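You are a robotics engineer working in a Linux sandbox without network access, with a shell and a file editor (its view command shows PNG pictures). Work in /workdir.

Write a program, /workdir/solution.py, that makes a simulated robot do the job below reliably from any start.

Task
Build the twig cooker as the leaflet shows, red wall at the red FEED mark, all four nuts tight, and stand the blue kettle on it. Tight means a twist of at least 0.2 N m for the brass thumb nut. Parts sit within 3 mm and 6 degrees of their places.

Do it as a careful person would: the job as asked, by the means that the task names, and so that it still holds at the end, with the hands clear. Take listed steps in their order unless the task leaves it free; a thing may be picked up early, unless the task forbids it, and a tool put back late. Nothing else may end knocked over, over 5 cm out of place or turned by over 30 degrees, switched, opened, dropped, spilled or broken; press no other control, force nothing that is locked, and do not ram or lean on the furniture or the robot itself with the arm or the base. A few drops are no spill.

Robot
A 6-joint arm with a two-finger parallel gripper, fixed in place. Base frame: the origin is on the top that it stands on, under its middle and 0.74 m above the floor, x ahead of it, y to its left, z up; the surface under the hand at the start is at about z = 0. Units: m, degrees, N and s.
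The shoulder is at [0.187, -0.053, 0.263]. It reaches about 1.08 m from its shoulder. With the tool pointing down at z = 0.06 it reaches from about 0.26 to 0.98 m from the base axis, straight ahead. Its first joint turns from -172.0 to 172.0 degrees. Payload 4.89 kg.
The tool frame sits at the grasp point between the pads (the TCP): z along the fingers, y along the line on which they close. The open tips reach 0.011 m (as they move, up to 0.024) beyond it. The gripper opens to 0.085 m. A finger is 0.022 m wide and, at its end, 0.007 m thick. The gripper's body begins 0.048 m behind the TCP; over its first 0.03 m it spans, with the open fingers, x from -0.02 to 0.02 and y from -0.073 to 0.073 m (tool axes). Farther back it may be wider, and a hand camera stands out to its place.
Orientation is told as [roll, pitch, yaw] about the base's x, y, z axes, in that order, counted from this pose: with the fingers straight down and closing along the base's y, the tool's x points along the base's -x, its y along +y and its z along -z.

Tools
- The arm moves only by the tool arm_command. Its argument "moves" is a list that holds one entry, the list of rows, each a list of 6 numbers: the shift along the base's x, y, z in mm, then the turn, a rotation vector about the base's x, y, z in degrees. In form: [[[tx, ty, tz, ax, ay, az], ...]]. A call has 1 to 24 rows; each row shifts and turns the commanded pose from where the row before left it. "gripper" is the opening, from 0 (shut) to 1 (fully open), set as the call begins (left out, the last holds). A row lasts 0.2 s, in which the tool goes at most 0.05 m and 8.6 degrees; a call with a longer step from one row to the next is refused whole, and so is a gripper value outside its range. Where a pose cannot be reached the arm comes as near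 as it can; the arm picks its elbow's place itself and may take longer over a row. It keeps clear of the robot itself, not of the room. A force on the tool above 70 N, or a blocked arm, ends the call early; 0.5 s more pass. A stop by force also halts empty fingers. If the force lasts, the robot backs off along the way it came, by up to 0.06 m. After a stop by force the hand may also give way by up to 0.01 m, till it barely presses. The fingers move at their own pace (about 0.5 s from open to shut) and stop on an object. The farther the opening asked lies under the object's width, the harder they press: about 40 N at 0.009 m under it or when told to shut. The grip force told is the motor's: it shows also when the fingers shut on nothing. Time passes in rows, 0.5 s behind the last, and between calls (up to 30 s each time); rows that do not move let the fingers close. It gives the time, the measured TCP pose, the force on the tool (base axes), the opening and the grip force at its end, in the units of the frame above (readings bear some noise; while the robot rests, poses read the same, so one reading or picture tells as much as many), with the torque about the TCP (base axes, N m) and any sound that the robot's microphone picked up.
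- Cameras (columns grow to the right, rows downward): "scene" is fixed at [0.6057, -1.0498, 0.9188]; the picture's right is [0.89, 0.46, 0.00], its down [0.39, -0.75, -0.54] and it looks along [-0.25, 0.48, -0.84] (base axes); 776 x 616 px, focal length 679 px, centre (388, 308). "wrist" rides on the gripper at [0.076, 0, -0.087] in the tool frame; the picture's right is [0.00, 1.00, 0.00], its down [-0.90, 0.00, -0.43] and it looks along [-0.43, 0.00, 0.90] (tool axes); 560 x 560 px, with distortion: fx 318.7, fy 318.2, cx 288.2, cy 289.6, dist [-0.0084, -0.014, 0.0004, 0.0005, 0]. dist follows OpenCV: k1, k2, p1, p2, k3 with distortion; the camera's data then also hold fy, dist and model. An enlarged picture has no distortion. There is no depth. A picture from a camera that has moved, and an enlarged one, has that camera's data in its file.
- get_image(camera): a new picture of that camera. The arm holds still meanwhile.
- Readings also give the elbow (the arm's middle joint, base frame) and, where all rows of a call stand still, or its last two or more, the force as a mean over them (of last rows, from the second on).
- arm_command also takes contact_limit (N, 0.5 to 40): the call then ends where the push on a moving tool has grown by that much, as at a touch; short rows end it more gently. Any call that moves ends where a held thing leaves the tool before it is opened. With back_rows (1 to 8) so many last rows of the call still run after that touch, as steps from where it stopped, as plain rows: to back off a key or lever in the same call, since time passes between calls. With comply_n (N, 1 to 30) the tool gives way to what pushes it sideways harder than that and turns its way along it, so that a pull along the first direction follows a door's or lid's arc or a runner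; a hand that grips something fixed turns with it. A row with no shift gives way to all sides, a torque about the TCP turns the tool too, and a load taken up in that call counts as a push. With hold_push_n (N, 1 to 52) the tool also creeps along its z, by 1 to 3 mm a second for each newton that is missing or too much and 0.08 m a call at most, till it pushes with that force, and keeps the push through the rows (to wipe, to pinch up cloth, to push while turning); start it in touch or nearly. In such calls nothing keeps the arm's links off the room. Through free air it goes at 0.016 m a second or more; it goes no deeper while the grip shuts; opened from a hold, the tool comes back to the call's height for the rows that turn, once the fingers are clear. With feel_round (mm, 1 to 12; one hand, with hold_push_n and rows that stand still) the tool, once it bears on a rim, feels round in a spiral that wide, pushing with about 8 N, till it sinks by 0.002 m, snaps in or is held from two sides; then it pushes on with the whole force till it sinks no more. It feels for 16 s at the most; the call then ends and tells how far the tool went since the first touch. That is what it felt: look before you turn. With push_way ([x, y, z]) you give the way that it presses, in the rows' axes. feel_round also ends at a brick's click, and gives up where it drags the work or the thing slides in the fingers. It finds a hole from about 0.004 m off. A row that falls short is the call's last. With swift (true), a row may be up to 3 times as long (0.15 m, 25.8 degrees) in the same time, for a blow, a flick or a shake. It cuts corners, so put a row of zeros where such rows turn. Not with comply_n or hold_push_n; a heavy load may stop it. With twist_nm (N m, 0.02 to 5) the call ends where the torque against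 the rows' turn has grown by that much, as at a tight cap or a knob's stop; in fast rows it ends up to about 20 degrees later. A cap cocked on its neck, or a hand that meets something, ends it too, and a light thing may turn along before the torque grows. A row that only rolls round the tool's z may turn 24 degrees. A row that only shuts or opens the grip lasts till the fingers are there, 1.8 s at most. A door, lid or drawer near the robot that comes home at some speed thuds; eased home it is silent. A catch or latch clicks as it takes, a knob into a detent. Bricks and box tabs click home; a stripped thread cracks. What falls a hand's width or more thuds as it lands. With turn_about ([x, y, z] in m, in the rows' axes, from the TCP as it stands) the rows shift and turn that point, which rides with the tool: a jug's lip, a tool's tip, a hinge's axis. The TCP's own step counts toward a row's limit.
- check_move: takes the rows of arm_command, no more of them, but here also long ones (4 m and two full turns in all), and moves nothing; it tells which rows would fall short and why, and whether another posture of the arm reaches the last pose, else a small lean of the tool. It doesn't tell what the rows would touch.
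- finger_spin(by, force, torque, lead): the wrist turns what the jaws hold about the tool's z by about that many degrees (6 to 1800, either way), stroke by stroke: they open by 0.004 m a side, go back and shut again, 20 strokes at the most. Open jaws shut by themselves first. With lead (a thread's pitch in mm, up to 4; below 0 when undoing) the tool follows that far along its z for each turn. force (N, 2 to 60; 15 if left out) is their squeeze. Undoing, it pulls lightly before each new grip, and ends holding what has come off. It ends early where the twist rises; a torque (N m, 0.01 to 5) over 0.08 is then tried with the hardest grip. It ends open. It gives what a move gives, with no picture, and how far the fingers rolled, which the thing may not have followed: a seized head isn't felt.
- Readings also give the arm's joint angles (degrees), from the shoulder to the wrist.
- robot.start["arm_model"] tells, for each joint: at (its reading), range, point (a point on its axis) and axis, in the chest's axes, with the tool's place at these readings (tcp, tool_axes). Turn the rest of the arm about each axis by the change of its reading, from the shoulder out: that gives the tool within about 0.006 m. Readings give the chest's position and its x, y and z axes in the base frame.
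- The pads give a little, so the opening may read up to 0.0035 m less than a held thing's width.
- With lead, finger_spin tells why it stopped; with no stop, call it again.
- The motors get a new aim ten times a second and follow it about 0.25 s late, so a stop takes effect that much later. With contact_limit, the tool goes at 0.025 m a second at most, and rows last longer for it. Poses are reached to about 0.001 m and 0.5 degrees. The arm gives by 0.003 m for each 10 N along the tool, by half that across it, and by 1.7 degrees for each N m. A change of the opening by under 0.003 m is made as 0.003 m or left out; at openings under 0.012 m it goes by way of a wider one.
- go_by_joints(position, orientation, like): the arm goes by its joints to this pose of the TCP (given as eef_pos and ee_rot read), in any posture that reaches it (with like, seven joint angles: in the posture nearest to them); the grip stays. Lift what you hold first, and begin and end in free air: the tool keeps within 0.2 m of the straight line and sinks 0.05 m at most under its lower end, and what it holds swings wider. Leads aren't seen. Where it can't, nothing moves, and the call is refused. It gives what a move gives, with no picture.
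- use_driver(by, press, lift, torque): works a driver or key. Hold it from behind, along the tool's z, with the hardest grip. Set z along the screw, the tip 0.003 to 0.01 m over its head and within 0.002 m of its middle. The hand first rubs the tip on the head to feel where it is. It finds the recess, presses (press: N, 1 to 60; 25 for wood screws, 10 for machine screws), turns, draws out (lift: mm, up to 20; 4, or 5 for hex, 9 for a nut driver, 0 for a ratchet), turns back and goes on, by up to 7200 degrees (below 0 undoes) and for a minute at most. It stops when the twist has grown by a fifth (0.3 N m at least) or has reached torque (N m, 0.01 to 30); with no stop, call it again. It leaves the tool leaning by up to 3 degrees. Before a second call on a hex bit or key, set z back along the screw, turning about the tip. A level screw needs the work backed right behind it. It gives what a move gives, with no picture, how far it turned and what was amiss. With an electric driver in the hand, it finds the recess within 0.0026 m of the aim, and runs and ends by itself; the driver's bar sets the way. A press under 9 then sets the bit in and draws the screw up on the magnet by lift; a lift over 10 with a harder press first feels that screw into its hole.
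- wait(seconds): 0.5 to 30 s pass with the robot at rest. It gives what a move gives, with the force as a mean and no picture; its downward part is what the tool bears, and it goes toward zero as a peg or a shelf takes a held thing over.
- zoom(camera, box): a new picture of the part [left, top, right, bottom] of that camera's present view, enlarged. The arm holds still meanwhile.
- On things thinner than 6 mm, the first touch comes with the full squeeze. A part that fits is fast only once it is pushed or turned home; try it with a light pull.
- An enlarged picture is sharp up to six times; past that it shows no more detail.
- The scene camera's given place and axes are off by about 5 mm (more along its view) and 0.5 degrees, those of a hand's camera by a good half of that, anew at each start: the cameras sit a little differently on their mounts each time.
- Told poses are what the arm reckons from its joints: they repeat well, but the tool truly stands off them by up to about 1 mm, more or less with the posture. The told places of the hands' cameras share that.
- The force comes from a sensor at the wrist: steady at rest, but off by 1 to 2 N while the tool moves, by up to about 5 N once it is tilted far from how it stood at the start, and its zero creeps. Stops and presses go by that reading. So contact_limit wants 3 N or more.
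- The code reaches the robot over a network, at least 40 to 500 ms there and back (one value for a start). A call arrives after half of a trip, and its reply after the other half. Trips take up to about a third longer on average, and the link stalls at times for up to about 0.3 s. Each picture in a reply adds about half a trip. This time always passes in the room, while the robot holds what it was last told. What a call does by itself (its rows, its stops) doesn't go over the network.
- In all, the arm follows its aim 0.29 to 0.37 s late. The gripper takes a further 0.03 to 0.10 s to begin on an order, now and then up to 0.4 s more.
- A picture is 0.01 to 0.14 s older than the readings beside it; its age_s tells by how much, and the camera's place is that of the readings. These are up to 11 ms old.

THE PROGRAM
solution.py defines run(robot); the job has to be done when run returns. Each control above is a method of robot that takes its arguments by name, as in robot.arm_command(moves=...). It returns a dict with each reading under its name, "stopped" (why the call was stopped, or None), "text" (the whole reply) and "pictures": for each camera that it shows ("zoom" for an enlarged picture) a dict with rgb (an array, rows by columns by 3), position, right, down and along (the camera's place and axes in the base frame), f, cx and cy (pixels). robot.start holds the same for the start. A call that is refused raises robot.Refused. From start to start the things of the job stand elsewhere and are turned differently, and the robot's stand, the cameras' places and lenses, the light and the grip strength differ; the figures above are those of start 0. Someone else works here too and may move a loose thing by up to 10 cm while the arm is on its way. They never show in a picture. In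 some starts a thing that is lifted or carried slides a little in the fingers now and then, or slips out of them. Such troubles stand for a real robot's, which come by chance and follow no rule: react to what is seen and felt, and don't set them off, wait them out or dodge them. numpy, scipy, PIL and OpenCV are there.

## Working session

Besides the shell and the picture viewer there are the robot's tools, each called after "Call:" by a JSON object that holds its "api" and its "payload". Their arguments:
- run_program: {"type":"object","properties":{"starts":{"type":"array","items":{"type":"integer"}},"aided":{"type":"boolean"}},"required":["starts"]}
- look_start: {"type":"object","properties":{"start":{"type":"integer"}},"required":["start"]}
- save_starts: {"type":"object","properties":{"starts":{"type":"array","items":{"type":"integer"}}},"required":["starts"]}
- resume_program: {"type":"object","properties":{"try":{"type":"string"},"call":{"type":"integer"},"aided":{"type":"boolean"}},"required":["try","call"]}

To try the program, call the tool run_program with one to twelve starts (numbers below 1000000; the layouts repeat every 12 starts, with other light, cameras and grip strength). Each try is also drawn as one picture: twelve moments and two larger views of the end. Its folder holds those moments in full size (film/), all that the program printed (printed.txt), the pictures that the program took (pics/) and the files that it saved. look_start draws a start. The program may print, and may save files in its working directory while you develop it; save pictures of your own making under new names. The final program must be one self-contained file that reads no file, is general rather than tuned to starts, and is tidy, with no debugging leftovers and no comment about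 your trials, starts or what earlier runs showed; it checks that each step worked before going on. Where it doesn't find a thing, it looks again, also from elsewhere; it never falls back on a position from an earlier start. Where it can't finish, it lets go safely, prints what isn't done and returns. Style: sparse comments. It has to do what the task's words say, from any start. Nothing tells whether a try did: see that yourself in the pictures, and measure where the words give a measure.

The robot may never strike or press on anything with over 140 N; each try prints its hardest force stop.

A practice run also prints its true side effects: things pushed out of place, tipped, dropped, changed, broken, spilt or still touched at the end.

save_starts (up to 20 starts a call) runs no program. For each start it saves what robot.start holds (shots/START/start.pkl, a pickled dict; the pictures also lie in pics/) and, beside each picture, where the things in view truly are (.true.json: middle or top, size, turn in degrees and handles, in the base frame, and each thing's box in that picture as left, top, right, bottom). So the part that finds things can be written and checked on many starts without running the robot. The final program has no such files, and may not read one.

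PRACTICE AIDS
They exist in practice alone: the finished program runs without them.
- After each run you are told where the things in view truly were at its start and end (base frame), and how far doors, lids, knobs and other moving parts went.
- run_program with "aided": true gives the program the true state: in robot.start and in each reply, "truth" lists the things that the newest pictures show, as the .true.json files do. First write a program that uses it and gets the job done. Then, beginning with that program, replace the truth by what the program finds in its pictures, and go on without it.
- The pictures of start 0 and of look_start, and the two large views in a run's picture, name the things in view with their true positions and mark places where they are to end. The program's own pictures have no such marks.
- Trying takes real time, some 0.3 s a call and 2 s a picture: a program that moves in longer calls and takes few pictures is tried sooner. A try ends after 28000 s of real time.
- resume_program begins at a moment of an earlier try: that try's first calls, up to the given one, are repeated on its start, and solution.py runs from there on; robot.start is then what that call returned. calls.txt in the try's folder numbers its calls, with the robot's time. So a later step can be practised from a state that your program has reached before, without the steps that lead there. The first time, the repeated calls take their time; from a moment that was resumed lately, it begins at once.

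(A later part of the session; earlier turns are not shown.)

```bash
cd /workdir && cat src/e_parts.py && cat src/a_geo.py
```

```text
@dataclass(eq=False)
class Part:
    name: str
    count: int
    edges: object          # outline where it waits
    held: object           # outline in the fingers and in its place
    rest: float            # height of its underside where it waits
    period: float          # turn that leaves it looking the same
    boxes: np.ndarray
    width: float           # between the pads
    grasps: list
    unseen: float = 0      # how far it may slide in the fingers without the camera telling
    holder: tuple = ()     # boxes of what it waits in
    fallen: object = None  # outline when it has fallen over
    lies: tuple = ()       # its poses over a spot of the table after a fall
    alike: tuple = ()      # turns that leave it lying the same
    turning: tuple = ()    # grasps that turn it up again
    play: float = 0.016    # how much wider the fingers open round it
    least: float = 0.65    # share of its outline that a search has to meet

    def between(self, width):
        return abs(width - self.width) < 0.0015 + self.width / 8

    def points(self, T):
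        return apply(T, filled(self.boxes))

    def middle(self, T):
        return apply(T, self.boxes[0].mean(0))

    def covers(self, T, point):
        low, high = self.boxes[0]
        return (abs(apply(inv(T), point) - (low + high) / 2) < np.maximum((high - low) / 2, (0.015, 0.015, 0.1))).all()

    def outline(self, T):
        return self.fallen if has_fallen(T) else self.edges


def grasps(spots, z, depth, leans=(0, 10, -10, 20, -20), rolls=(0,)):
    """Tool poses in a part's frame with the point (x, y, z) that deep between the pads; spots hold x, y and yaw."""
    return [pose(x, y, z, yaw, 0, roll) @ pose(pitch=-lean) @ DOWN @ pose(z=depth - 0.024)
            for x, y, yaw in spots for lean in leans for roll in rolls]


def across(step, x=0.0):
    return [(x, 0, yaw) for yaw in range(0, 360, step)]


def along_rim(radius, bearings):
    return [(*pose(yaw=a)[:2, 0] * radius, a + side) for a in bearings for side in (90, -90)]


def slot(height):
    """The rack round a sheet: its base and a pair of ribs."""
    return np.r_[block(0.049, 0.02, -0.01, 0), block(0.035, 0.0095, 0, height)]


POST = Part('post', 4, post_edges, held_post_edges, 0.012, 90, block(0.01, 0.01, 0, 0.1), 0.02,
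            grasps(across(90), 0.085, 0.016, (0, 8, -8, 16, -16, 22, 28, 34, 40)),
            holder=np.r_[block(0.025, 0.025, -0.012, 0), block(0.003, 0.003, 0, 0.028)], fallen=fallen_post_edges,
            lies=[pose(z=z, pitch=-90) @ pose(z=-0.05) for z in (0.01, 0.022)] + [pose(), pose(z=0.012)],
            alike=[pose(), pose(z=0.1, roll=180)],
            turning=(grasps(across(180), 0.08, 0.001, (45, -45, 52, -52, 58, -58))
                     + grasps(across(180), 0.05, 0.004, (75, -75, 90, -90))))
PAN = Part('ash pan', 1, pan_edges, pan_rim_edges, 0, 10, block(0.055, 0.055, 0, 0.024), 0.003,
           grasps(along_rim(0.056, range(0, 360, 15)), 0.016, 0.009, (0, 12, -12)))
GRATE = Part('grate', 1, grate_edges, grate_edges, 0, 180,
             np.r_[block(0.055, 0.055, 0, 0.009), block(0.014, 0.014, 0.009, 0.027)], 0.028,
             grasps(across(15), 0.02, 0.007))
WALL = Part('vented wall', 3, wall_edges, held_wall_edges, 0.01, 180, block(0.058, 0.001, 0, 0.099), 0.002,
            grasps(across(180), 0.085, 0.014, (0, 10, -10, 20, -20, 30, -30)), 0.025,
            holder=slot(0.021), fallen=fallen_wall_edges,
            lies=[pose(z=0.072, roll=34) @ pose(z=-0.0495), pose(z=0.01)])
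FEED_WALL = Part('feed wall', 1, feed_wall_edges, held_wall_edges, 0.01, 180, WALL.boxes, 0.002,
                 WALL.grasps, 0.025, WALL.holder)
PLATE = Part('top plate', 1, plate_edges, near_plate_edges, 0, 90,
             np.r_[block(0.078, 0.078, 0, 0.003), block(0.044, 0.044, 0.003, 0.019)], 0.0055,
             grasps(along_rim(0.0438, range(45, 360, 90)), 0.012, 0.007, (0, 10, -10)))
UPSIDE_DOWN = pose(z=0.018, pitch=180)
NUT = Part('nut', 4, nut_edges, nut_edges, 0, 10, block(0.012, 0.012, 0, 0.0175), 0.025,
           grasps(across(15), 0.012, 0.007, (0,)) + grasps(across(30), 0.012, 0.005, (14, -14))
           + grasps(across(30), 0.012, 0.002, (28, -28)),
           fallen=fallen_nut_edges,
           lies=[pose(z=0.012, pitch=-90) @ pose(z=-0.011), pose(z=0.0048, pitch=-53), UPSIDE_DOWN,
                 pose(), pose(z=0.01)],
           alike=[pose(yaw=yaw) for yaw in range(0, 180, 30)],
           turning=(grasps(across(180), 0.013, 0.002, (28, -28, 38, -38, 45, -45, 52, -52))
                    + grasps(across(180), 0.013, 0.004, (75, -75, 90, -90))
                    + [G @ pose(0.01) for G in grasps(across(180), 0.014, 0.003, (123,))]))
FLAT = pose(y=0.012, z=0.0015, roll=90)  # a bar's pose when it lies on a face
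LOW_BAR = Part('bar with its notch up', 1, bar_edges, held_bar_edges, 0.01, 180, block(0.06, 0.0015, 0, 0.024), 0.003,
               grasps(across(180), 0.018, 0.006, (0, 10, -10)), 0.013,
               holder=slot(0.008), fallen=posed(flat_bar_edges, inv(FLAT)),
               lies=[pose(z=z) @ FLAT for z in (0, 0.01, 0.018, NUT_TOP)] + [pose(), pose(z=0.01)], least=0.85)
TOP_BAR = replace(LOW_BAR, name='bar with its notch down',
                  grasps=grasps([(-0.021, 0, 180), (0.021, 0, 0)], 0.018, 0.006, (0, 10, -10)))
FLAT_BAR = Part('fallen bar', 0, flat_bar_edges, flat_bar_edges, 0, 360, block(0.06, 0.012, 0, 0.003), 0.024,
                grasps([spot for x in np.linspace(-0.05, 0.05, 7) for spot in across(180, x)], 0, 0.0007, (0,)),
                play=0.006)
KETTLE = Part('kettle', 1, kettle_edges, kettle_edges, 0, 360,
              np.r_[block(0.05, 0.05, 0, 0.06), block(0.045, 0.007, 0.06, 0.119),
                    block(0.012, 0.007, 0.03, 0.062, 0.062)], 0.014,
              grasps(across(180), 0.112, 0.016, (0, 10, -10, 20, -20, 30, -30), (0, 12, -12, 24, -24)))
BARS = (TOP_BAR, LOW_BAR)
# In the order of the search: parts that could pass for another one come before it.
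KINDS = [(KETTLE,), (GRATE,), (PLATE,), (PAN,), (POST,), (FEED_WALL,), (WALL,), (NUT,), BARS]
PARTS = [part for kind in KINDS for part in kind]

HEARTH_BOXES = np.vstack([block(0.088, 0.099, 0, FLOOR, y=-0.011)]
                         + [block(0.003, 0.003, FLOOR, ROD_TOP, x, y) for x, y in RODS])
STAND = block(0.05, 0.215, 0.068, 0.102, 0.102)  # the front of the robot's own stand

# The leaflet's steps: the part, its place in the hearth's frame (x, y, z, yaw), and how deep it goes in.
STEPS = ([(POST, (x, y, FLOOR, 0), ROD_TOP - FLOOR) for x, y in RODS]
         + [(PAN, (0, 0, FLOOR, 0), 0), (GRATE, (0, 0, FLOOR + 0.018, 0), 0.007)]
         + [(WALL, (x, y, FLOOR, yaw), 0.1) for x, y, yaw in ((0, ROD, 0), (-ROD, 0, 90), (ROD, 0, 90))]
         + [(FEED_WALL, (0, -ROD, FLOOR, 0), 0.1), (PLATE, (0, 0, POST_TOP, 0), ROD_TOP - POST_TOP)]
         + [(NUT, (x, y, PLATE_TOP, 0), ROD_TOP - PLATE_TOP) for x, y in RODS]
         + [(LOW_BAR, (0, 0, 0.1225, 0), 0.008), (TOP_BAR, (0, 0, 0.1225, 90), 0.024), (KETTLE, (0, 0, 0.1465, 0), 0)])


"""Builds the twig cooker as its leaflet shows and stands the kettle on it.

Poses are 4 x 4 matrices in the base frame. A part's frame lies at the middle of its underside.
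"""
import copy
from dataclasses import dataclass, replace
from functools import cache

import cv2
import numpy as np
from scipy.ndimage import gaussian_filter1d
from scipy.spatial import ConvexHull, KDTree
from scipy.spatial.transform import Rotation

UP = np.array([0.0, 0.0, 1.0])


class Trouble(Exception):
    """A step did not work."""


def pose(x=0.0, y=0.0, z=0.0, yaw=0.0, pitch=0.0, roll=0.0):
    T = np.eye(4)
    T[:3, :3] = Rotation.from_euler('xyz', [roll, pitch, yaw], degrees=True).as_matrix()
    T[:3, 3] = x, y, z
    return T


def nudge(v):
    T = np.eye(4)
    T[:3, :3] = cv2.Rodrigues(np.array(v[3:6], float))[0]
    T[:3, 3] = v[:3]
    return T


def moved(T, shift):
    T = T.copy()
    T[:3, 3] += shift
    return T


def apply(T, points):
    return np.asarray(points, float) @ T[:3, :3].T + T[:3, 3]


def turn_between(A, B):
    return Rotation.from_matrix(B[:3, :3] @ A[:3, :3].T).as_rotvec(degrees=True)


def yaw_of(T):
    return np.degrees(np.arctan2(-T[0, 1], T[1, 1]))


def tilt_of(T):
    return np.degrees(np.arccos(np.clip(T[2, 2], -1, 1)))


def has_fallen(T):
    return tilt_of(T) > 15


def apart(A, B):
    return norm(A[:2, 3] - B[:2, 3])


def block(hx, hy, z0, z1, x=0.0, y=0.0):
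    return np.array([[(x - hx, y - hy, z0), (x + hx, y + hy, z1)]])


def hidden(points, eye, boxes):
    rays, behind = points - eye + 1e-9, np.zeros(points.shape[:-1], bool)
    for low, high in boxes:
        a, b = (low - eye) / rays, (high - eye) / rays
        behind |= np.minimum(a, b).max(-1) < np.minimum(np.maximum(a, b).min(-1), 1)
    return behind


def filled(boxes, pitch=0.012):
    """Points that fill the boxes."""
    grids = [np.meshgrid(*(np.linspace(a, b, int((b - a) / pitch) + 2) for a, b in zip(*box))) for box in boxes]
    return np.vstack([np.reshape(grid, (3, -1)).T for grid in grids])


inv, norm = np.linalg.inv, np.linalg.norm
DOWN = np.diag([-1.0, 1.0, -1.0, 1.0])
CAMERA = pose(0.076, 0, -0.087, pitch=-25.5) @ pose(yaw=90)


def hand_boxes(width):
    """Boxes in the tool frame that hold the fingers, the body and (last) the camera."""
    tip, h = 0.024 - 0.013 * (max(width, 0) / 0.085) ** 2.5, width / 2
    finger = [((-0.012, h, tip - 0.04), (0.012, h + 0.014, tip)),
              ((-0.016, h + 0.004, tip - 0.07), (0.016, h + 0.022, tip - 0.03)),
              ((-0.02, h * 0.6 + 0.001, -0.09), (0.02, h * 0.5 + 0.04, tip - 0.052)),
              ((-0.02, 0, -0.09), (0.02, 0.073, -0.054))]
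    other = [((a[0], -b[1], a[2]), (b[0], -a[1], b[2])) for a, b in finger]
    rest = [((-0.056, -0.038, -0.24), (0.038, 0.038, -0.075)), ((0.04, -0.013, -0.13), (0.1, 0.013, -0.083))]
    return np.array(finger + other + rest)


def clearance(tool, width, points):
    boxes, q = hand_boxes(width), apply(inv(tool), points)
    q = q[norm(q, axis=1) < 0.2, None]
    return np.maximum(boxes[:, 0] - q, q - boxes[:, 1]).max(2).min(initial=1.0)
```

```bash
cd /workdir && sed -n 1,330p src/e_z_job.py
```

```text
# How far a pose may be off: x, y, z in metres, then the turns about them in degrees.
ON_TABLE = (0.005, 0.005, 0.0005, 0.01, 0.01, 3)
TUMBLED = (0.004, 0.004, 0.004, 6, 6, 0.01)
IN_PLACE = (0.0015, 0.0015, 0.002, 0.3, 0.3, 1.5)
IN_HAND = (0.0015, 0.0006, 0.002, 1, 1.5, 0.3)
SHEET_IN_HAND = (0.0001, 0.0006, 0.005, 0.4, 0.01, 0.3)
SEEN = 0.5  # share of an outline that has to be met
TABLE = (0.65, 0.5)  # how far from the hearth things are sought
RACK = (0.008, 0.3)  # how far from the feed wall's slot the other sheets are sought
LEAFLET = 0.2  # how far behind the hearth's middle the leaflet may begin
CRAMPED = 1000  # cost of a pose in which the hand may touch something
THREAD, PITCH, SWING = 0.006, 0.001, 165  # a nut's way on its thread, its pitch, and half a stroke of the wrist


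class Job:
    def __init__(self, robot):
        self.robot, self.arm = robot, Arm(robot)
        self.hearth = self.rack = None
        self.loose, self.built = [], []   # parts with their poses: in the base frame, and in the hearth's
        self.part = self.hold = None      # what the fingers hold, and its pose in the tool frame
        self.origin = self.place = None   # where that was taken, and where in the hearth's frame it goes
        self.tried = []                   # the grasps of this step so far
        self.seen = []                    # the parts as they were first found

    def count(self, part):
        return sum(p is part for p, _ in self.built)

    def waiting(self, part):
        return [T for p, T in self.loose if p is part]

    def forget(self, part):
        self.loose = [(p, T) for p, T in self.loose if p is not part]

    def strike(self, P):
        self.loose = [(p, T) for p, T in self.loose if T is not P]

    # Finding things

    def past_cooker(self, view, parts=PARTS):
        for part, place in self.built:
            if part in parts:
                view = view.past(self.hearth @ place, part.boxes)
        return view.past(self.arm.at @ self.hold, self.part.boxes) if self.part else view

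    def landmarks(self):
        """The outline by which the cooker is known at this stage, and the parts that may hide it."""
        if self.count(TOP_BAR):
            return screwed_edges, BARS
        return (closed_edges, (NUT, LOW_BAR)) if self.count(PLATE) else (hearth_edges, PARTS)

    def spot_hearth(self):
        """Finds the hearth from afar, with a hint from the scene camera where its last place is no help."""
        arm, H = self.arm, self.hearth
        model, period = (self.landmarks()[0], 90) if self.count(PLATE) else (base_edges, 360)
        for tries, last in enumerate((0, 70, -70, 0, 110, -110)):
            if self.hearth is None or tries > 2:
                scene = View(self.robot.get_image(camera='scene')['pictures']['scene'])
                H = search([scene], base_edges, np.eye(4), (1, 1), 360, 1)[0][0]
            arm.travel(arm.sight(H[:3, 3] + UP * 0.04, 0.48 if self.part else 0.42, last), 0.38)
            view = self.past_cooker(arm.look(), ())
            T, share = fit([view], model, search([view], model, H, (0.15, 0.15), period, 1)[0][0], ON_TABLE, 0.006)
            tag(model.__name__, T, share, 'spot hearth')  # DEV
            if share > SEEN:
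                self.hearth = T
                return
        raise Trouble('the hearth is not to be found')

    def measure_hearth(self):
        """Measures the bare hearth from several sides, and with it how the hand's camera sits."""
        arm, side = self.arm, np.sign(posture(self.arm.at)[2]) or 1
        self.spot_hearth()
        views, H = [], self.hearth
        sights = (0, 0.42, 0), (100, 0.3, 0), (100, 0.27, 20), (0, 0.25, 0), (-100, 0.27, 20), (-100, 0.33, -15)
        for last, distance, tip in sights:
            arm.travel(arm.sight(H[:3, 3] + UP * 0.04, distance, last * side, tip), 0)
            views.append(arm.look(apply(H, filled(HEARTH_BOXES * 1.2, 1))))
        H, share, mount = fit(views, hearth_edges, H, (0.01, 0.01, 0.001, 0.05, 0.05, 3), 0.008, np.eye(4))
        tag('hearth', H, share, show(mount))  # DEV
        if share < 0.75:
            raise Trouble('the views of the hearth do not agree')
        self.hearth, arm.mount = H, mount

    def refit_hearth(self):
        """Whether the hearth is still about where it was; follows it if it has crept."""
        model, hiding = self.landmarks()
        view = self.past_cooker(self.arm.look(), hiding)
        if len(view.outline(model, self.hearth)) < 12:
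            return True
        H, share = fit([view], model, self.hearth, (0.0015, 0.0015, 0.0002, 0.01, 0.01, 0.5), 0.003)
        tag(model.__name__, H, share, 'hearth ' + show(inv(self.hearth) @ H))  # DEV
        if share > SEEN:
            self.hearth = H
        return share > SEEN

    def spot(self, views, part, area, half, period, count, lies=None, least=0):
        """The best places of a part in these pictures, as it waits or as it may lie."""
        area, found, kept = pose(*area[:2, 3], 0, yaw_of(area)), [], []
        for A in lies or [pose(z=part.rest)]:
            model = posed(part.outline(A), A)
            for T, score in search(views, model, area, half, period, count + 4 + self.count(part)):
                T, share = fit(views, model, T, ON_TABLE, 0.006)
                T, share = fit(views, part.fallen, T @ A, TUMBLED, 0.005) if has_fallen(A) else (T @ A, share)
                leans = has_fallen(A) and part is WALL and share > 0.72  # its top edge would pass for an upright wall
                found.append((share + score / 2 + leans, share, T))
        for _, share, T in sorted(found, key=lambda f: -f[0]):
            log('spot', part.name, show(T), round(share, 2), round(_, 2))  # DEV
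            x, y, z = middle = part.middle(T)
            taken = any(p.covers(A, middle) for p, A in self.loose + [(part, A) for A in kept])
            edge_of_stand = part.unseen and x < STAND[0, 1, 0] + 0.01 and abs(y) < STAND[0, 1, 1] + 0.01
            in_cooker = norm(middle[:2] - self.hearth[:2, 3]) < 0.095 and z < PLATE_TOP
            if share > max(least, part.least) and not (taken or edge_of_stand or in_cooker):
                kept.append(T)
        return kept[:count]

    def tour(self, sights, height, points=None):
        """Pictures from those of the sights that the arm can reach."""
        views = []
        for sight in sights:
            try:
                T = self.arm.sight(*sight)
            except Trouble:
                continue
            self.arm.travel(T, height)
            views.append(self.past_cooker(self.arm.look(points)))
        return views

    def spot_in_rack(self, views, part, count):
        """Walls or bars in the slots of the rack, which gets a closer look if some are missing."""
        found = self.spot(views, part, self.rack, RACK, 8, count)
        if len(found) < count:
            views = []
            for y in (-0.1, 0.1):
                half = apply(self.rack, filled(block(0.06, 0.07, 0, part.boxes[0, 1, 2], y=y), 1))
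                views += self.tour([(half.mean(0) + self.rack[:3, 1] * k, 0.33) for k in (-0.04, 0.04)], 0.3, half)
            found = max(found, self.spot(views, part, self.rack, RACK, 8, count, least=0.8), key=len)
        return found

    def survey(self, y, distance):
        """Finds all the parts that wait to be fitted."""
        self.loose = []
        views = self.tour([(apply(self.hearth, (x, y, 0)), distance) for x in (0.38, 0.15, -0.15, -0.38)], 0.3)
        for kind in KINDS:
            wanted, found = [p for p in kind for _ in range(p.count - self.count(p))], []
            if wanted and self.rack is not None and kind in ((WALL,), BARS):
                found = self.spot_in_rack(views, kind[0], len(wanted))
            if wanted and not found and (self.rack is None or kind[0] is not WALL):
                found = self.spot(views, kind[0], self.hearth, TABLE, kind[0].period, len(wanted))
            if found and kind[0] is FEED_WALL:
                self.rack = found[0]
            self.loose += zip(wanted, found)
        self.seen = max(self.seen, list(self.loose), key=len)
        return views

    def examine(self, part, P):
        """Looks closely round P, from three sides, for a part that may have fallen."""
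        middle, side = part.middle(P), np.sign(posture(self.arm.at)[2]) or 1
        self.loose = [(p, T) for p, T in self.loose if not (T is P or p is part and p.covers(T, middle))]
        if apply(inv(self.hearth), middle)[1] > LEAFLET:
            return False
        views = self.tour([(middle, 0.35, last * side, 10) for last in (100, 0, -100)], 0.26,
                          middle + filled(block(0.08, 0.08, -0.01, 0.03), 1))
        found = self.spot(views, part, pose(*middle), (0.07, 0.07), 360, 1, part.lies)
        log('NOTE examined', part.name, [round(tilt_of(T)) for T in found])  # DEV
        [tag(part.outline(T).__name__, T) for T in found]  # DEV
        self.loose += [(part, T) for T in found]
        return bool(found)

    def nearest(self, part):
        """The next part of that kind. A leaning wall comes first, other fallen parts come last."""
        if not self.loose:
            self.survey(-0.07, 0.47)
        if part.lies and self.origin is not None:
            self.examine(part, self.origin)
        for y, distance in ((-0.07, 0.47), (-0.2, 0.4), (0.1, 0.44)):
            if not self.waiting(part):
                views = self.survey(y, distance)
                if part.lies and len(self.waiting(part)) < part.count - self.count(part):
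                    any(self.examine(part, T) for T in self.spot(views, part, self.hearth, TABLE, 360, 3, part.lies))
        if not self.waiting(part):
            raise Trouble(f'the {part.name} is not to be found')
        return min(self.waiting(part), key=lambda T: (has_fallen(T) != (part is WALL), norm(T[:2, 3])))

    def recheck(self, part, spread, slack=0):
        """Looks whether the part is still there, and just where. A sheet may be off lengthwise by slack."""
        P, flat = self.origin, pose(*part.middle(self.origin))
        view = self.arm.look(None if has_fallen(P) else np.vstack([part.points(P @ pose(x)) for x in (-slack, slack)]))
        in_cooker = apart(P, self.hearth) < 0.1 and not part.unseen
        model = posed(part.held if in_cooker and not has_fallen(P) else part.outline(P), inv(flat) @ P)
        T, share = fit([view], model, flat, spread, 1.3 * spread[0])
        if slack and share < 0.95:
            fits = [fit([view], model, moved(T, P[:3, 0] * x), spread, 0.006) for x in np.linspace(-slack, slack, 9)]
            T, share = max(fits, key=lambda f: f[1] * len(view.outline(model, f[0])) - 100 * apart(f[0], T))
        tag(part.outline(P).__name__, T @ inv(flat) @ P, share)  # DEV
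        flipped = (part is NUT and not has_fallen(P)
                   and fit([view], part.fallen, P @ UPSIDE_DOWN, spread, 0.006)[1] > share - 0.2)
        if share < SEEN or flipped:
            self.forget(part)
            raise Trouble(f'the {part.name} is not where it was')
        self.strike(P)
        self.origin = T @ inv(flat) @ P
        self.loose.append((part, self.origin))
        return view

    def refit_hold(self):
        """Measures how the part sits in the fingers, where it may have slid down; gives how far it has moved."""
        part, old, tool = self.part, self.hold, self.arm.at
        view = self.arm.look(np.vstack([part.points(moved(tool @ old, -UP * sink)) for sink in (0, 0.025)]))

        def best(starts):
            fits = [fit([view], posed(part.held, old), T, SHEET_IN_HAND if part.unseen else IN_HAND) for T in starts]
            costs = [3 * norm((T - tool)[:3, 3]) + 0.01 * norm(turn_between(tool, T)) - share for T, share in fits]
            return fits[np.argmin(costs)]

        slid = [moved(tool, -UP * sink) for sink in np.arange(0, 0.026, 0.012 if part.unseen else 0.004)]
        T, share = best([T @ pose(y=y) for T in slid for y in (0, 0.001, -0.001)])
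        if share < 0.7 and not part.unseen:
            log('first', share, show(inv(tool) @ T))  # DEV
            T, share = best([T @ pose(x, pitch=pitch) for T in [T] + slid[:5]
                             for x in (0, 0.004, -0.004) for pitch in (0, 4, -4, 8, -8)])
        hold = inv(tool) @ T @ old
        unclear = [0, 2] if part.unseen else [1] if part is PAN else []  # the ways that the camera tells poorly
        hold[unclear, 3] = old[unclear, 3]
        tag(part.held.__name__, tool @ hold, share, 'in hand ' + show(inv(tool) @ T))  # DEV
        if share < SEEN or not part.between(self.arm.width):
            raise Trouble(f'the {part.name} is not in the fingers as it should be')
        self.hold = hold
        return norm((hold - old)[:3, 3])

    # Taking and carrying

    def cooker(self):
        return apply(self.hearth, np.vstack([filled(HEARTH_BOXES)] + [p.points(T) for p, T in self.built]))

    def obstacles(self, part, P):
        """Points that fill all that stands round the part at P."""
        things = [p.points(T) for p, T in self.loose if T is not P]
        if has_fallen(P) or not len(part.holder):
            things += [apply(T, filled(p.holder)) for p, T in self.seen if len(p.holder)]
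        return np.vstack([self.cooker(), filled(STAND), *things])

    def effort(self, part, tool, points, margin):
        """What it costs to bring the open hand there, by its lean, its lack of room and the twist of the wrist."""
        opening, joints = part.width + part.play, wrist_joints(tool)
        if tool[2, 2] > -0.45 or not (in_reach(tool) and in_reach(moved(tool, UP * 0.14))):
            return np.inf
        if apply(tool, filled(hand_boxes(opening), 1))[:, 2].min() < 0 or joints[:, 2].min() < 0.08:
            return np.inf
        room = min(clearance(tool, opening, points), norm(points - joints[:, None], axis=2).min() - 0.07)
        _, y, z = apply(inv(self.hearth), joints).T
        behind = np.minimum(y - LEAFLET - 0.15 * z, 0.4 - z).max()
        return ((1 + tool[2, 2]) * 30 + max(0, margin - room) * 2000 + CRAMPED * (room < 0) + max(0, behind) * 200
                + abs(posture(tool)[2]) / 200)

    def picks(self, part, P, grasps):
        """The grasps that the arm can bring to the part at P, each with its cost."""
        around = self.obstacles(part, self.origin)
        for G in grasps:
            again = sum(apart(T, P @ G) < 0.005 and norm(turn_between(T, P @ G)) < 12 for T in self.tried)
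            cost = self.effort(part, P @ G, around, 0.012) + 10 * again
            if cost < np.inf:
                yield cost, G

    def best(self, part, options, limit=np.inf):
        cost, *choice = min(options, key=lambda option: option[0], default=[np.inf])
        if cost >= limit:
            self.forget(part)
            raise Trouble(f'the {part.name} is out of reach')
        log('plan', part.name, round(cost, 2), *map(show, choice))  # DEV
        return choice

    def plan(self, part, P, places):
        """The grasp, and the one of the equal places, that the arm reaches with most room and least lean."""
        cooker = self.cooker()
        return self.best(part, [(cost + self.effort(part, self.hearth @ place @ G, cooker, 0.008), G, place)
                                for cost, G in self.picks(part, P, part.grasps) for place in places])

    def safe_height(self, T):
        """The height of the tool, turned like T, at which hand and load pass over everything."""
        points, top = filled(hand_boxes(self.arm.width), 1), 0.175 if self.count(LOW_BAR) else 0.16
        if self.part:
            points = np.vstack([points, self.part.points(self.hold @ pose(z=-self.part.unseen))])
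        return top - min((points @ A[2, :3]).min() for A in (T, self.arm.at))

    def hover(self, part, T):
        self.tried.append(T)
        height = max(self.safe_height(T), T[2, 3] + 0.04)
        self.arm.travel(moved(T, UP * (height - T[2, 3])), height, gripper=(part.width + part.play) / 0.085)

    def grasp(self, part, G):
        arm, closing = self.arm, (self.origin @ G)[:3, 1]
        back = UP - closing * closing[2]
        arm.go(moved(self.origin @ G, back / norm(back) * 0.03), 0.005, contact_limit=6)
        self.recheck(part, ON_TABLE)
        arm.go(self.origin @ G, 0.005, contact_limit=6)
        self.recheck(part, (0.002, 0.002, 0.0005, 0.01, 0.01, 1))
        arm.grip(0)
        if not part.between(arm.width):
            raise Trouble(f'the fingers missed the {part.name}')
        log('hold vs nominal', show(inv(arm.at) @ self.origin @ G), 'grip', arm.reply['gripper_force'], arm.width)  # DEV
        self.strike(self.origin)
        del self.tried[-1]
        self.part, self.hold = part, inv(G)
        self.hold[[0, 2], 3] = (inv(arm.at) @ self.origin)[[0, 2], 3]
        self.lift()

    def take(self, part, places):
        self.place = None
        self.origin = self.nearest(part)
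        if has_fallen(self.origin) and part in BARS:
            return self.take_flat(part, places)
        if has_fallen(self.origin):
            (self.stand_up if part is WALL else self.turn_up)(part)
            raise Trouble(f'the {part.name} had fallen over')
        G, self.place = self.plan(part, self.origin, places)
        self.hover(part, self.origin @ G)
        view = self.recheck(part, ON_TABLE, 0.032 if part.unseen else 0)
        if part is LOW_BAR and notch(view, self.origin, 0, 0.024) < 0.25:
            self.loose = [(BARS[p is TOP_BAR] if p in BARS else p, T) for p, T in self.loose]
            self.origin = None
            raise Trouble('this is the other bar')
        self.grasp(part, G)
        self.refit_hold()

    def lift(self):
        """Lifts the part, first drawing it out if it stands under the robot's stand."""
        points = self.part.points(self.origin)
        out = STAND[0, 1, 0] + 0.012 - points[abs(points[:, 1]) < STAND[0, 1, 1] + 0.01, 0].min(initial=1)
        if out > 0:
            self.arm.move(UP * 0.004, 0.002)
            self.arm.move((out, 0, 0), 0.005)
```

```bash
cd /workdir && sed -n 330,800p src/e_z_job.py; cat src/z_run.py
```

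```text
            self.arm.move((out, 0, 0), 0.005)
            self.origin = moved(self.origin, (out, 0, 0))
        self.arm.move(UP * 0.04, 0.005)

    def let_go(self, part):
        arm = self.arm
        arm.grip(part.width + part.play)
        self.part = None
        arm.go(moved(arm.at, UP * max(0.06, self.safe_height(arm.at) - arm.at[2, 3])))

    def set_down(self, P):
        arm, part = self.arm, self.part
        T = moved(P @ inv(self.hold), UP * (0.025 + part.unseen))
        arm.travel(T, self.safe_height(T))
        arm.shift(-UP * (0.03 + part.unseen), 0.001, contact_limit=4)
        self.origin = P
        self.let_go(part)

    # Fallen parts

    def free_spots(self, around):
        """Roomy spots of the table, between places where things have stood."""
        places = np.array([p.middle(T)[:2] for p, T in self.seen] + [self.hearth[:2, 3]])
        spots, kept = (places[:, None] + places).reshape(-1, 2) / 2, []
        room = KDTree(around[:, :2]).query(spots)[0]
        for i in np.argsort(-room):
            if room[i] > 0.03 and all(norm(spots[i] - other) > 0.06 for other in kept):
                kept.append(spots[i])
        return kept[:6]

    def turn_up(self, part):
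        """Sets a fallen part down on a free spot: upright, or else lying so that the next grasp can stand it up."""
        around = self.obstacles(part, self.origin)
        tree, righting = KDTree(around), [A @ G for A in part.alike for G in part.turning if G[2, 2] < -0.5]
        goals = [pose(*spot, 0.002, yaw) @ A for spot in self.free_spots(around) for yaw in range(0, 360, 30)
                 for A in (pose(), part.lies[0])]
        goals = [(45 + min(self.effort(part, T @ G, around, 0.012) for G in righting) if has_fallen(T) else 0, T)
                 for T in goals if tree.query(part.points(T))[0].min() > 0.02]
        picks = [(cost, G, A) for A in part.alike for cost, G in self.picks(part, self.origin @ A, part.turning)]
        options = [(cost + self.effort(part, T @ G, around, 0.02) + ahead, A @ G, T @ inv(A))
                   for cost, G, A in sorted(picks, key=lambda pick: pick[0])[:24] for ahead, T in goals]
        G, goal = self.best(part, options, CRAMPED + 150)
        self.hover(part, self.origin @ G)
        self.grasp(part, G)
        self.set_down(goal)

    def stand_up(self, part):
        """Sweeps a leaning wall upright by its top edge, so that it drops back into its slot."""
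        arm, P, edge = self.arm, self.origin, (0, 0, 0.099)
        lean, upright = np.degrees(np.arctan2(P[2, 1], P[2, 2])), pose(*P[:3, 3], yaw_of(P))
        T = upright @ self.best(part, self.picks(part, upright, part.grasps))[0]
        tips = apply(T, [(0.011, 0, 0.024), (-0.011, 0, 0.024)])
        T = moved(T, UP * (apply(upright, edge)[2] - 0.006 - tips[:, 2].min()))
        path = [moved(T, apply(upright @ pose(roll=lean * k), edge) - apply(upright, edge))
                for k in np.linspace(1, -0.04, 7)]
        self.hover(part, path[0])
        arm.go(path[0], 0.005, contact_limit=6)
        for T in path:
            arm.go(moved(T, upright[:3, 1] * np.sign(lean) * 0.008), 0.005, contact_limit=8)
        self.strike(P)
        self.origin = upright
        self.let_go(part)

    def take_flat(self, part, places):
        """Lays a flat bar across the front nuts, its upper edge outward, and takes it by its faces from there."""
        arm, shelf, fold = self.arm, pose(0, -ROD - 0.003, NUT_TOP), pose(roll=-30)
        self.strike(self.origin)
        self.origin = self.origin @ inv(FLAT)
        arm.travel(arm.sight(self.origin[:3, 3], 0.25), 0.26)
        view = self.recheck(FLAT_BAR, ON_TABLE)
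        self.strike(self.origin)
        self.origin[2, 3] -= FLAT_BAR.points(self.origin)[:, 2].min(initial=0)
        if (notch(view, self.origin, -0.006, 0.003) > notch(view, self.origin, 0.006, 0.003)) != (part is LOW_BAR):
            self.origin = self.origin @ pose(yaw=180)
        if apart(self.origin, self.hearth @ shelf) > 0.008 or norm(turn_between(self.origin, self.hearth)) > 8:
            G, _ = self.plan(FLAT_BAR, self.origin, [shelf])
            self.hover(FLAT_BAR, self.origin @ G)
            self.grasp(FLAT_BAR, G)
            self.set_down(self.hearth @ shelf)
            raise Trouble(f'the {part.name} had fallen over')
        self.origin = self.origin @ FLAT
        G, self.place = self.plan(part, self.origin @ fold, places)
        self.hover(part, self.origin @ fold @ G)
        arm.grip(0.033)
        self.grasp(part, fold @ G)  # the closing fingers tip it up and push it out a little
        self.origin, self.hold = self.origin @ fold, self.hold @ fold @ pose(z=-0.004)

    # Placing

    def tool_for(self, above):
        return moved(self.hearth @ self.place @ inv(self.hold), UP * above)

    def above(self):
        return (self.arm.at @ self.hold - self.hearth @ self.place)[2, 3]

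    def aim(self, entry):
        arm, over = self.arm, entry + 0.005 + self.part.unseen
        for tries in range(2):
            if tries:
                self.spot_hearth()
            T = self.tool_for(over + 0.025)
            arm.travel(T, self.safe_height(T))
            self.refit_hold()
            if self.refit_hearth():
                break
        if self.part is NUT:
            rod = apply(self.hearth @ self.place, filled(block(0.02, 0.02, 0, 0.05), 1))
            view = self.past_cooker(arm.look(rod), [NUT])
            H, share = fit([view], rod_edges, self.hearth, (0.001, 0.001, 0.0002, 0.01, 0.01, 0.01), 0.002)
            tag('rod_edges', H, share, 'hearth ' + show(inv(self.hearth) @ H))  # DEV
            self.hearth = H if share > SEEN else self.hearth
        for _ in range(2):
            arm.line_up(self.tool_for(over), self.hold[:3, 3], 0.0003)
            if self.refit_hold() < 0.0012:
                break

    def lower(self, entry):
        """Lowers the part till it bears, feeling for the way in at a rim. Tells whether it is surely home."""
        arm, part = self.arm, self.part
        seat = THREAD if part is NUT else 0
        leeway = 0.0008 if part is PLATE else 0.0025 + (0.002 if part in BARS else part.unseen)
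        stopped = arm.shift(-UP * (self.above() - max(entry - 0.008, seat)), 0.0008, contact_limit=4)
        for tries in range(3):
            if not stopped and self.above() > seat + 0.008 + part.unseen:
                stopped = arm.shift(-UP * (self.above() - seat - 0.004 - part.unseen), 0.004, contact_limit=8)
            stopped = stopped or arm.shift(-UP * (self.above() - seat + 0.008), 0.001, contact_limit=6)
            log('bottom', show(inv(self.hearth) @ arm.at @ self.hold))  # DEV
            if not part.between(arm.width):
                raise Trouble(f'the {part.name} has left the fingers')
            if self.above() > seat + 0.0025 and not part.unseen:
                self.refit_hold()
            if self.above() < seat + leeway or tries == 2:
                break
            arm.send([np.zeros(6)] * 3, hold_push_n=6, feel_round=2 if part.unseen else 3, push_way=[0, 0, -1])
            if norm(turn_between(arm.at, self.tool_for(0))) > 4:
                raise Trouble(f'the {part.name} has turned the hand')
            stopped = None
        if self.above() > seat + 0.0025 + part.unseen:
            raise Trouble(f'the {part.name} does not go in')
        return self.above() < seat + 0.0025

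    def inspect(self, part, sure):
        """Where the part sits and whether that is its place. In doubt, it turns the camera to other sides."""
        arm, place, views = self.arm, self.hearth @ self.place, []
        model, middle = part.edges if part.unseen else part.held, (0, 0, part.boxes[0, 1, 2])
        seat, way = THREAD if part is NUT else 0, -np.sign(posture(arm.at)[2] + 1e-6)
        for tries in range(3):
            if tries:
                arm.roll(70 * way, pace=8)
            views.append(self.past_cooker(arm.look(part.points(place))))
            starts = [moved(place, UP * (seat + up)) for up in ((0, 0.005, -0.005, 0.01) if tries else (0,))]
            fits = [fit(views, model, T, IN_PLACE) for T in starts]
            T, share = max(fits, key=lambda f: f[1] - 10 * abs((f[0] - starts[0])[2, 3]))
            off = apply(T, middle) - apply(starts[0], middle)
            tag(model.__name__, T, share, 'placed ' + show(inv(place) @ T))  # DEV
            hangs = part is PLATE and (part.points(T) - part.points(place))[:, 2].max() > 0.0018  # caught on a rod
            good = share > SEEN and norm(off[:2]) < 0.0025 and off[2] < 0.0035 and not hangs
            if good and (sure or tries):
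                break
            log('NOTE second look')  # DEV
        return T if share > SEEN else None, good

    def screw(self, N):
        """Runs the nut down in strokes of the wrist, then tightens it."""
        arm, seat, opening = self.arm, self.hearth @ self.place, (NUT.width + 0.011) / 0.085
        T = pose(*N[:3, 3], yaw_of(arm.at)) @ NUT.grasps[0]
        arm.go(moved(T, UP * 0.03), gripper=opening)
        arm.go(T, 0.005, contact_limit=6)
        for _ in range(12):
            arm.roll(-SWING - posture(arm.at)[2], gripper=opening)
            N, share = fit([arm.look(NUT.points(N))], nut_edges, N, (0.002, 0.002, 0.003, 0.01, 0.01, 0.01))
            tag('nut_edges', N, share, 'placed ' + show(inv(self.hearth) @ N) + ' tool ' + show(inv(arm.at) @ N))  # DEV
            if share < SEEN or apart(N, seat) > 0.004:
                raise Trouble('the nut is not on its rod')
            off = (N @ NUT.grasps[0] - arm.at)[:3, 3]
            stopped = arm.roll(2 * SWING, first=off * 0.7, sink=PITCH * SWING / 180, gripper=0, twist_nm=0.22)
            if stopped and N[2, 3] < seat[2, 3] + 0.0012:
                break
        if N[2, 3] > seat[2, 3] + 0.0012:
            raise Trouble('the nut does not run down')
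        for twist, pace in ((0.3, 4), (0.3, 10), (0.25, 10), (0.22, 10)):
            arm.roll(-60 - posture(arm.at)[2], gripper=opening)
            if 'torque grew' in (arm.roll(60, pace=pace, gripper=0, twist_nm=twist) or ''):
                self.let_go(NUT)
                return
        raise Trouble('the nut does not come tight')

    def accept(self, part, sure):
        """Checks the part in its place, and screws it down if it is a nut."""
        T, good = self.inspect(part, sure)
        self.strike(self.origin)
        if not good:
            self.forget(part)
            self.place = None
            if T is not None:
                self.loose, self.origin = self.loose + [(part, T)], None
            raise Trouble(f'the {part.name} is not in its place')
        if part is NUT:
            self.screw(T)
        self.built.append((part, self.place))

    def install(self, part, place, entry):
        if self.part is None and self.place is not None and apart(self.arm.at, self.hearth @ self.place) < 0.08:
            return self.accept(part, False)
        if self.part and self.place is None:
            self.set_down(self.origin)
        if self.part is None:
            self.take(part, [pose(*place) @ pose(yaw=turn) for turn in np.arange(0, 360, max(part.period, 30))])
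        self.aim(entry)
        sure = self.lower(entry)
        self.let_go(part)
        self.accept(part, sure)

    # When a step does not work

    def back_off(self):
        arm = self.arm
        if self.part and not self.part.between(arm.width):
            self.loose.append((self.part, self.origin))
            self.part = None
        if not self.part and arm.reply['gripper_force'] > 5:
            arm.grip(arm.width + 0.016)
        arm.shift(UP * max(0.02, self.safe_height(arm.at) - arm.at[2, 3]), 0.01)

    def persist(self, action, *arguments):
        self.origin, self.place, self.tried = None, None, []
        for left in reversed(range(20)):
            try:
                return action(*arguments)
            except (Trouble, self.robot.Refused) as trouble:
                log('TROUBLE', trouble)  # DEV
                print(f'{trouble}; trying again' if left else trouble)
                self.back_off()
                self.arm.look()  # DEV
                log('truth', [(t['name'], t['centre'], t['yaw'], t['tilt']) for t in TRUTH if t['tilt'] or arguments and arguments[0].name.split()[-1] in t['name']])  # DEV
                if len(self.tried) == 2 and not self.part:
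                    self.loose = []
        raise Trouble('giving up')

    def withdraw(self):
        """Sets down what is still held where it was taken, and takes the hand clear."""
        arm = self.arm
        if self.part:
            self.set_down(self.origin)
        arm.shift(UP * max(0, 0.38 - arm.at[2, 3]), 0.03)


def run(robot):
    job = Job(robot)
    try:
        job.arm.rise(0.38)
        job.persist(job.measure_hearth)
        for step in STEPS:
            job.persist(job.install, *step)
        print('The cooker is built and the kettle stands on it.')
    except Exception as trouble:
        print(f'{trouble}. Not done:', ', '.join(part.name for part, _, _ in STEPS[len(job.built):]))
    try:
        job.withdraw()
    except (Trouble, robot.Refused) as trouble:
        print(f'Could not withdraw: {trouble}')
```

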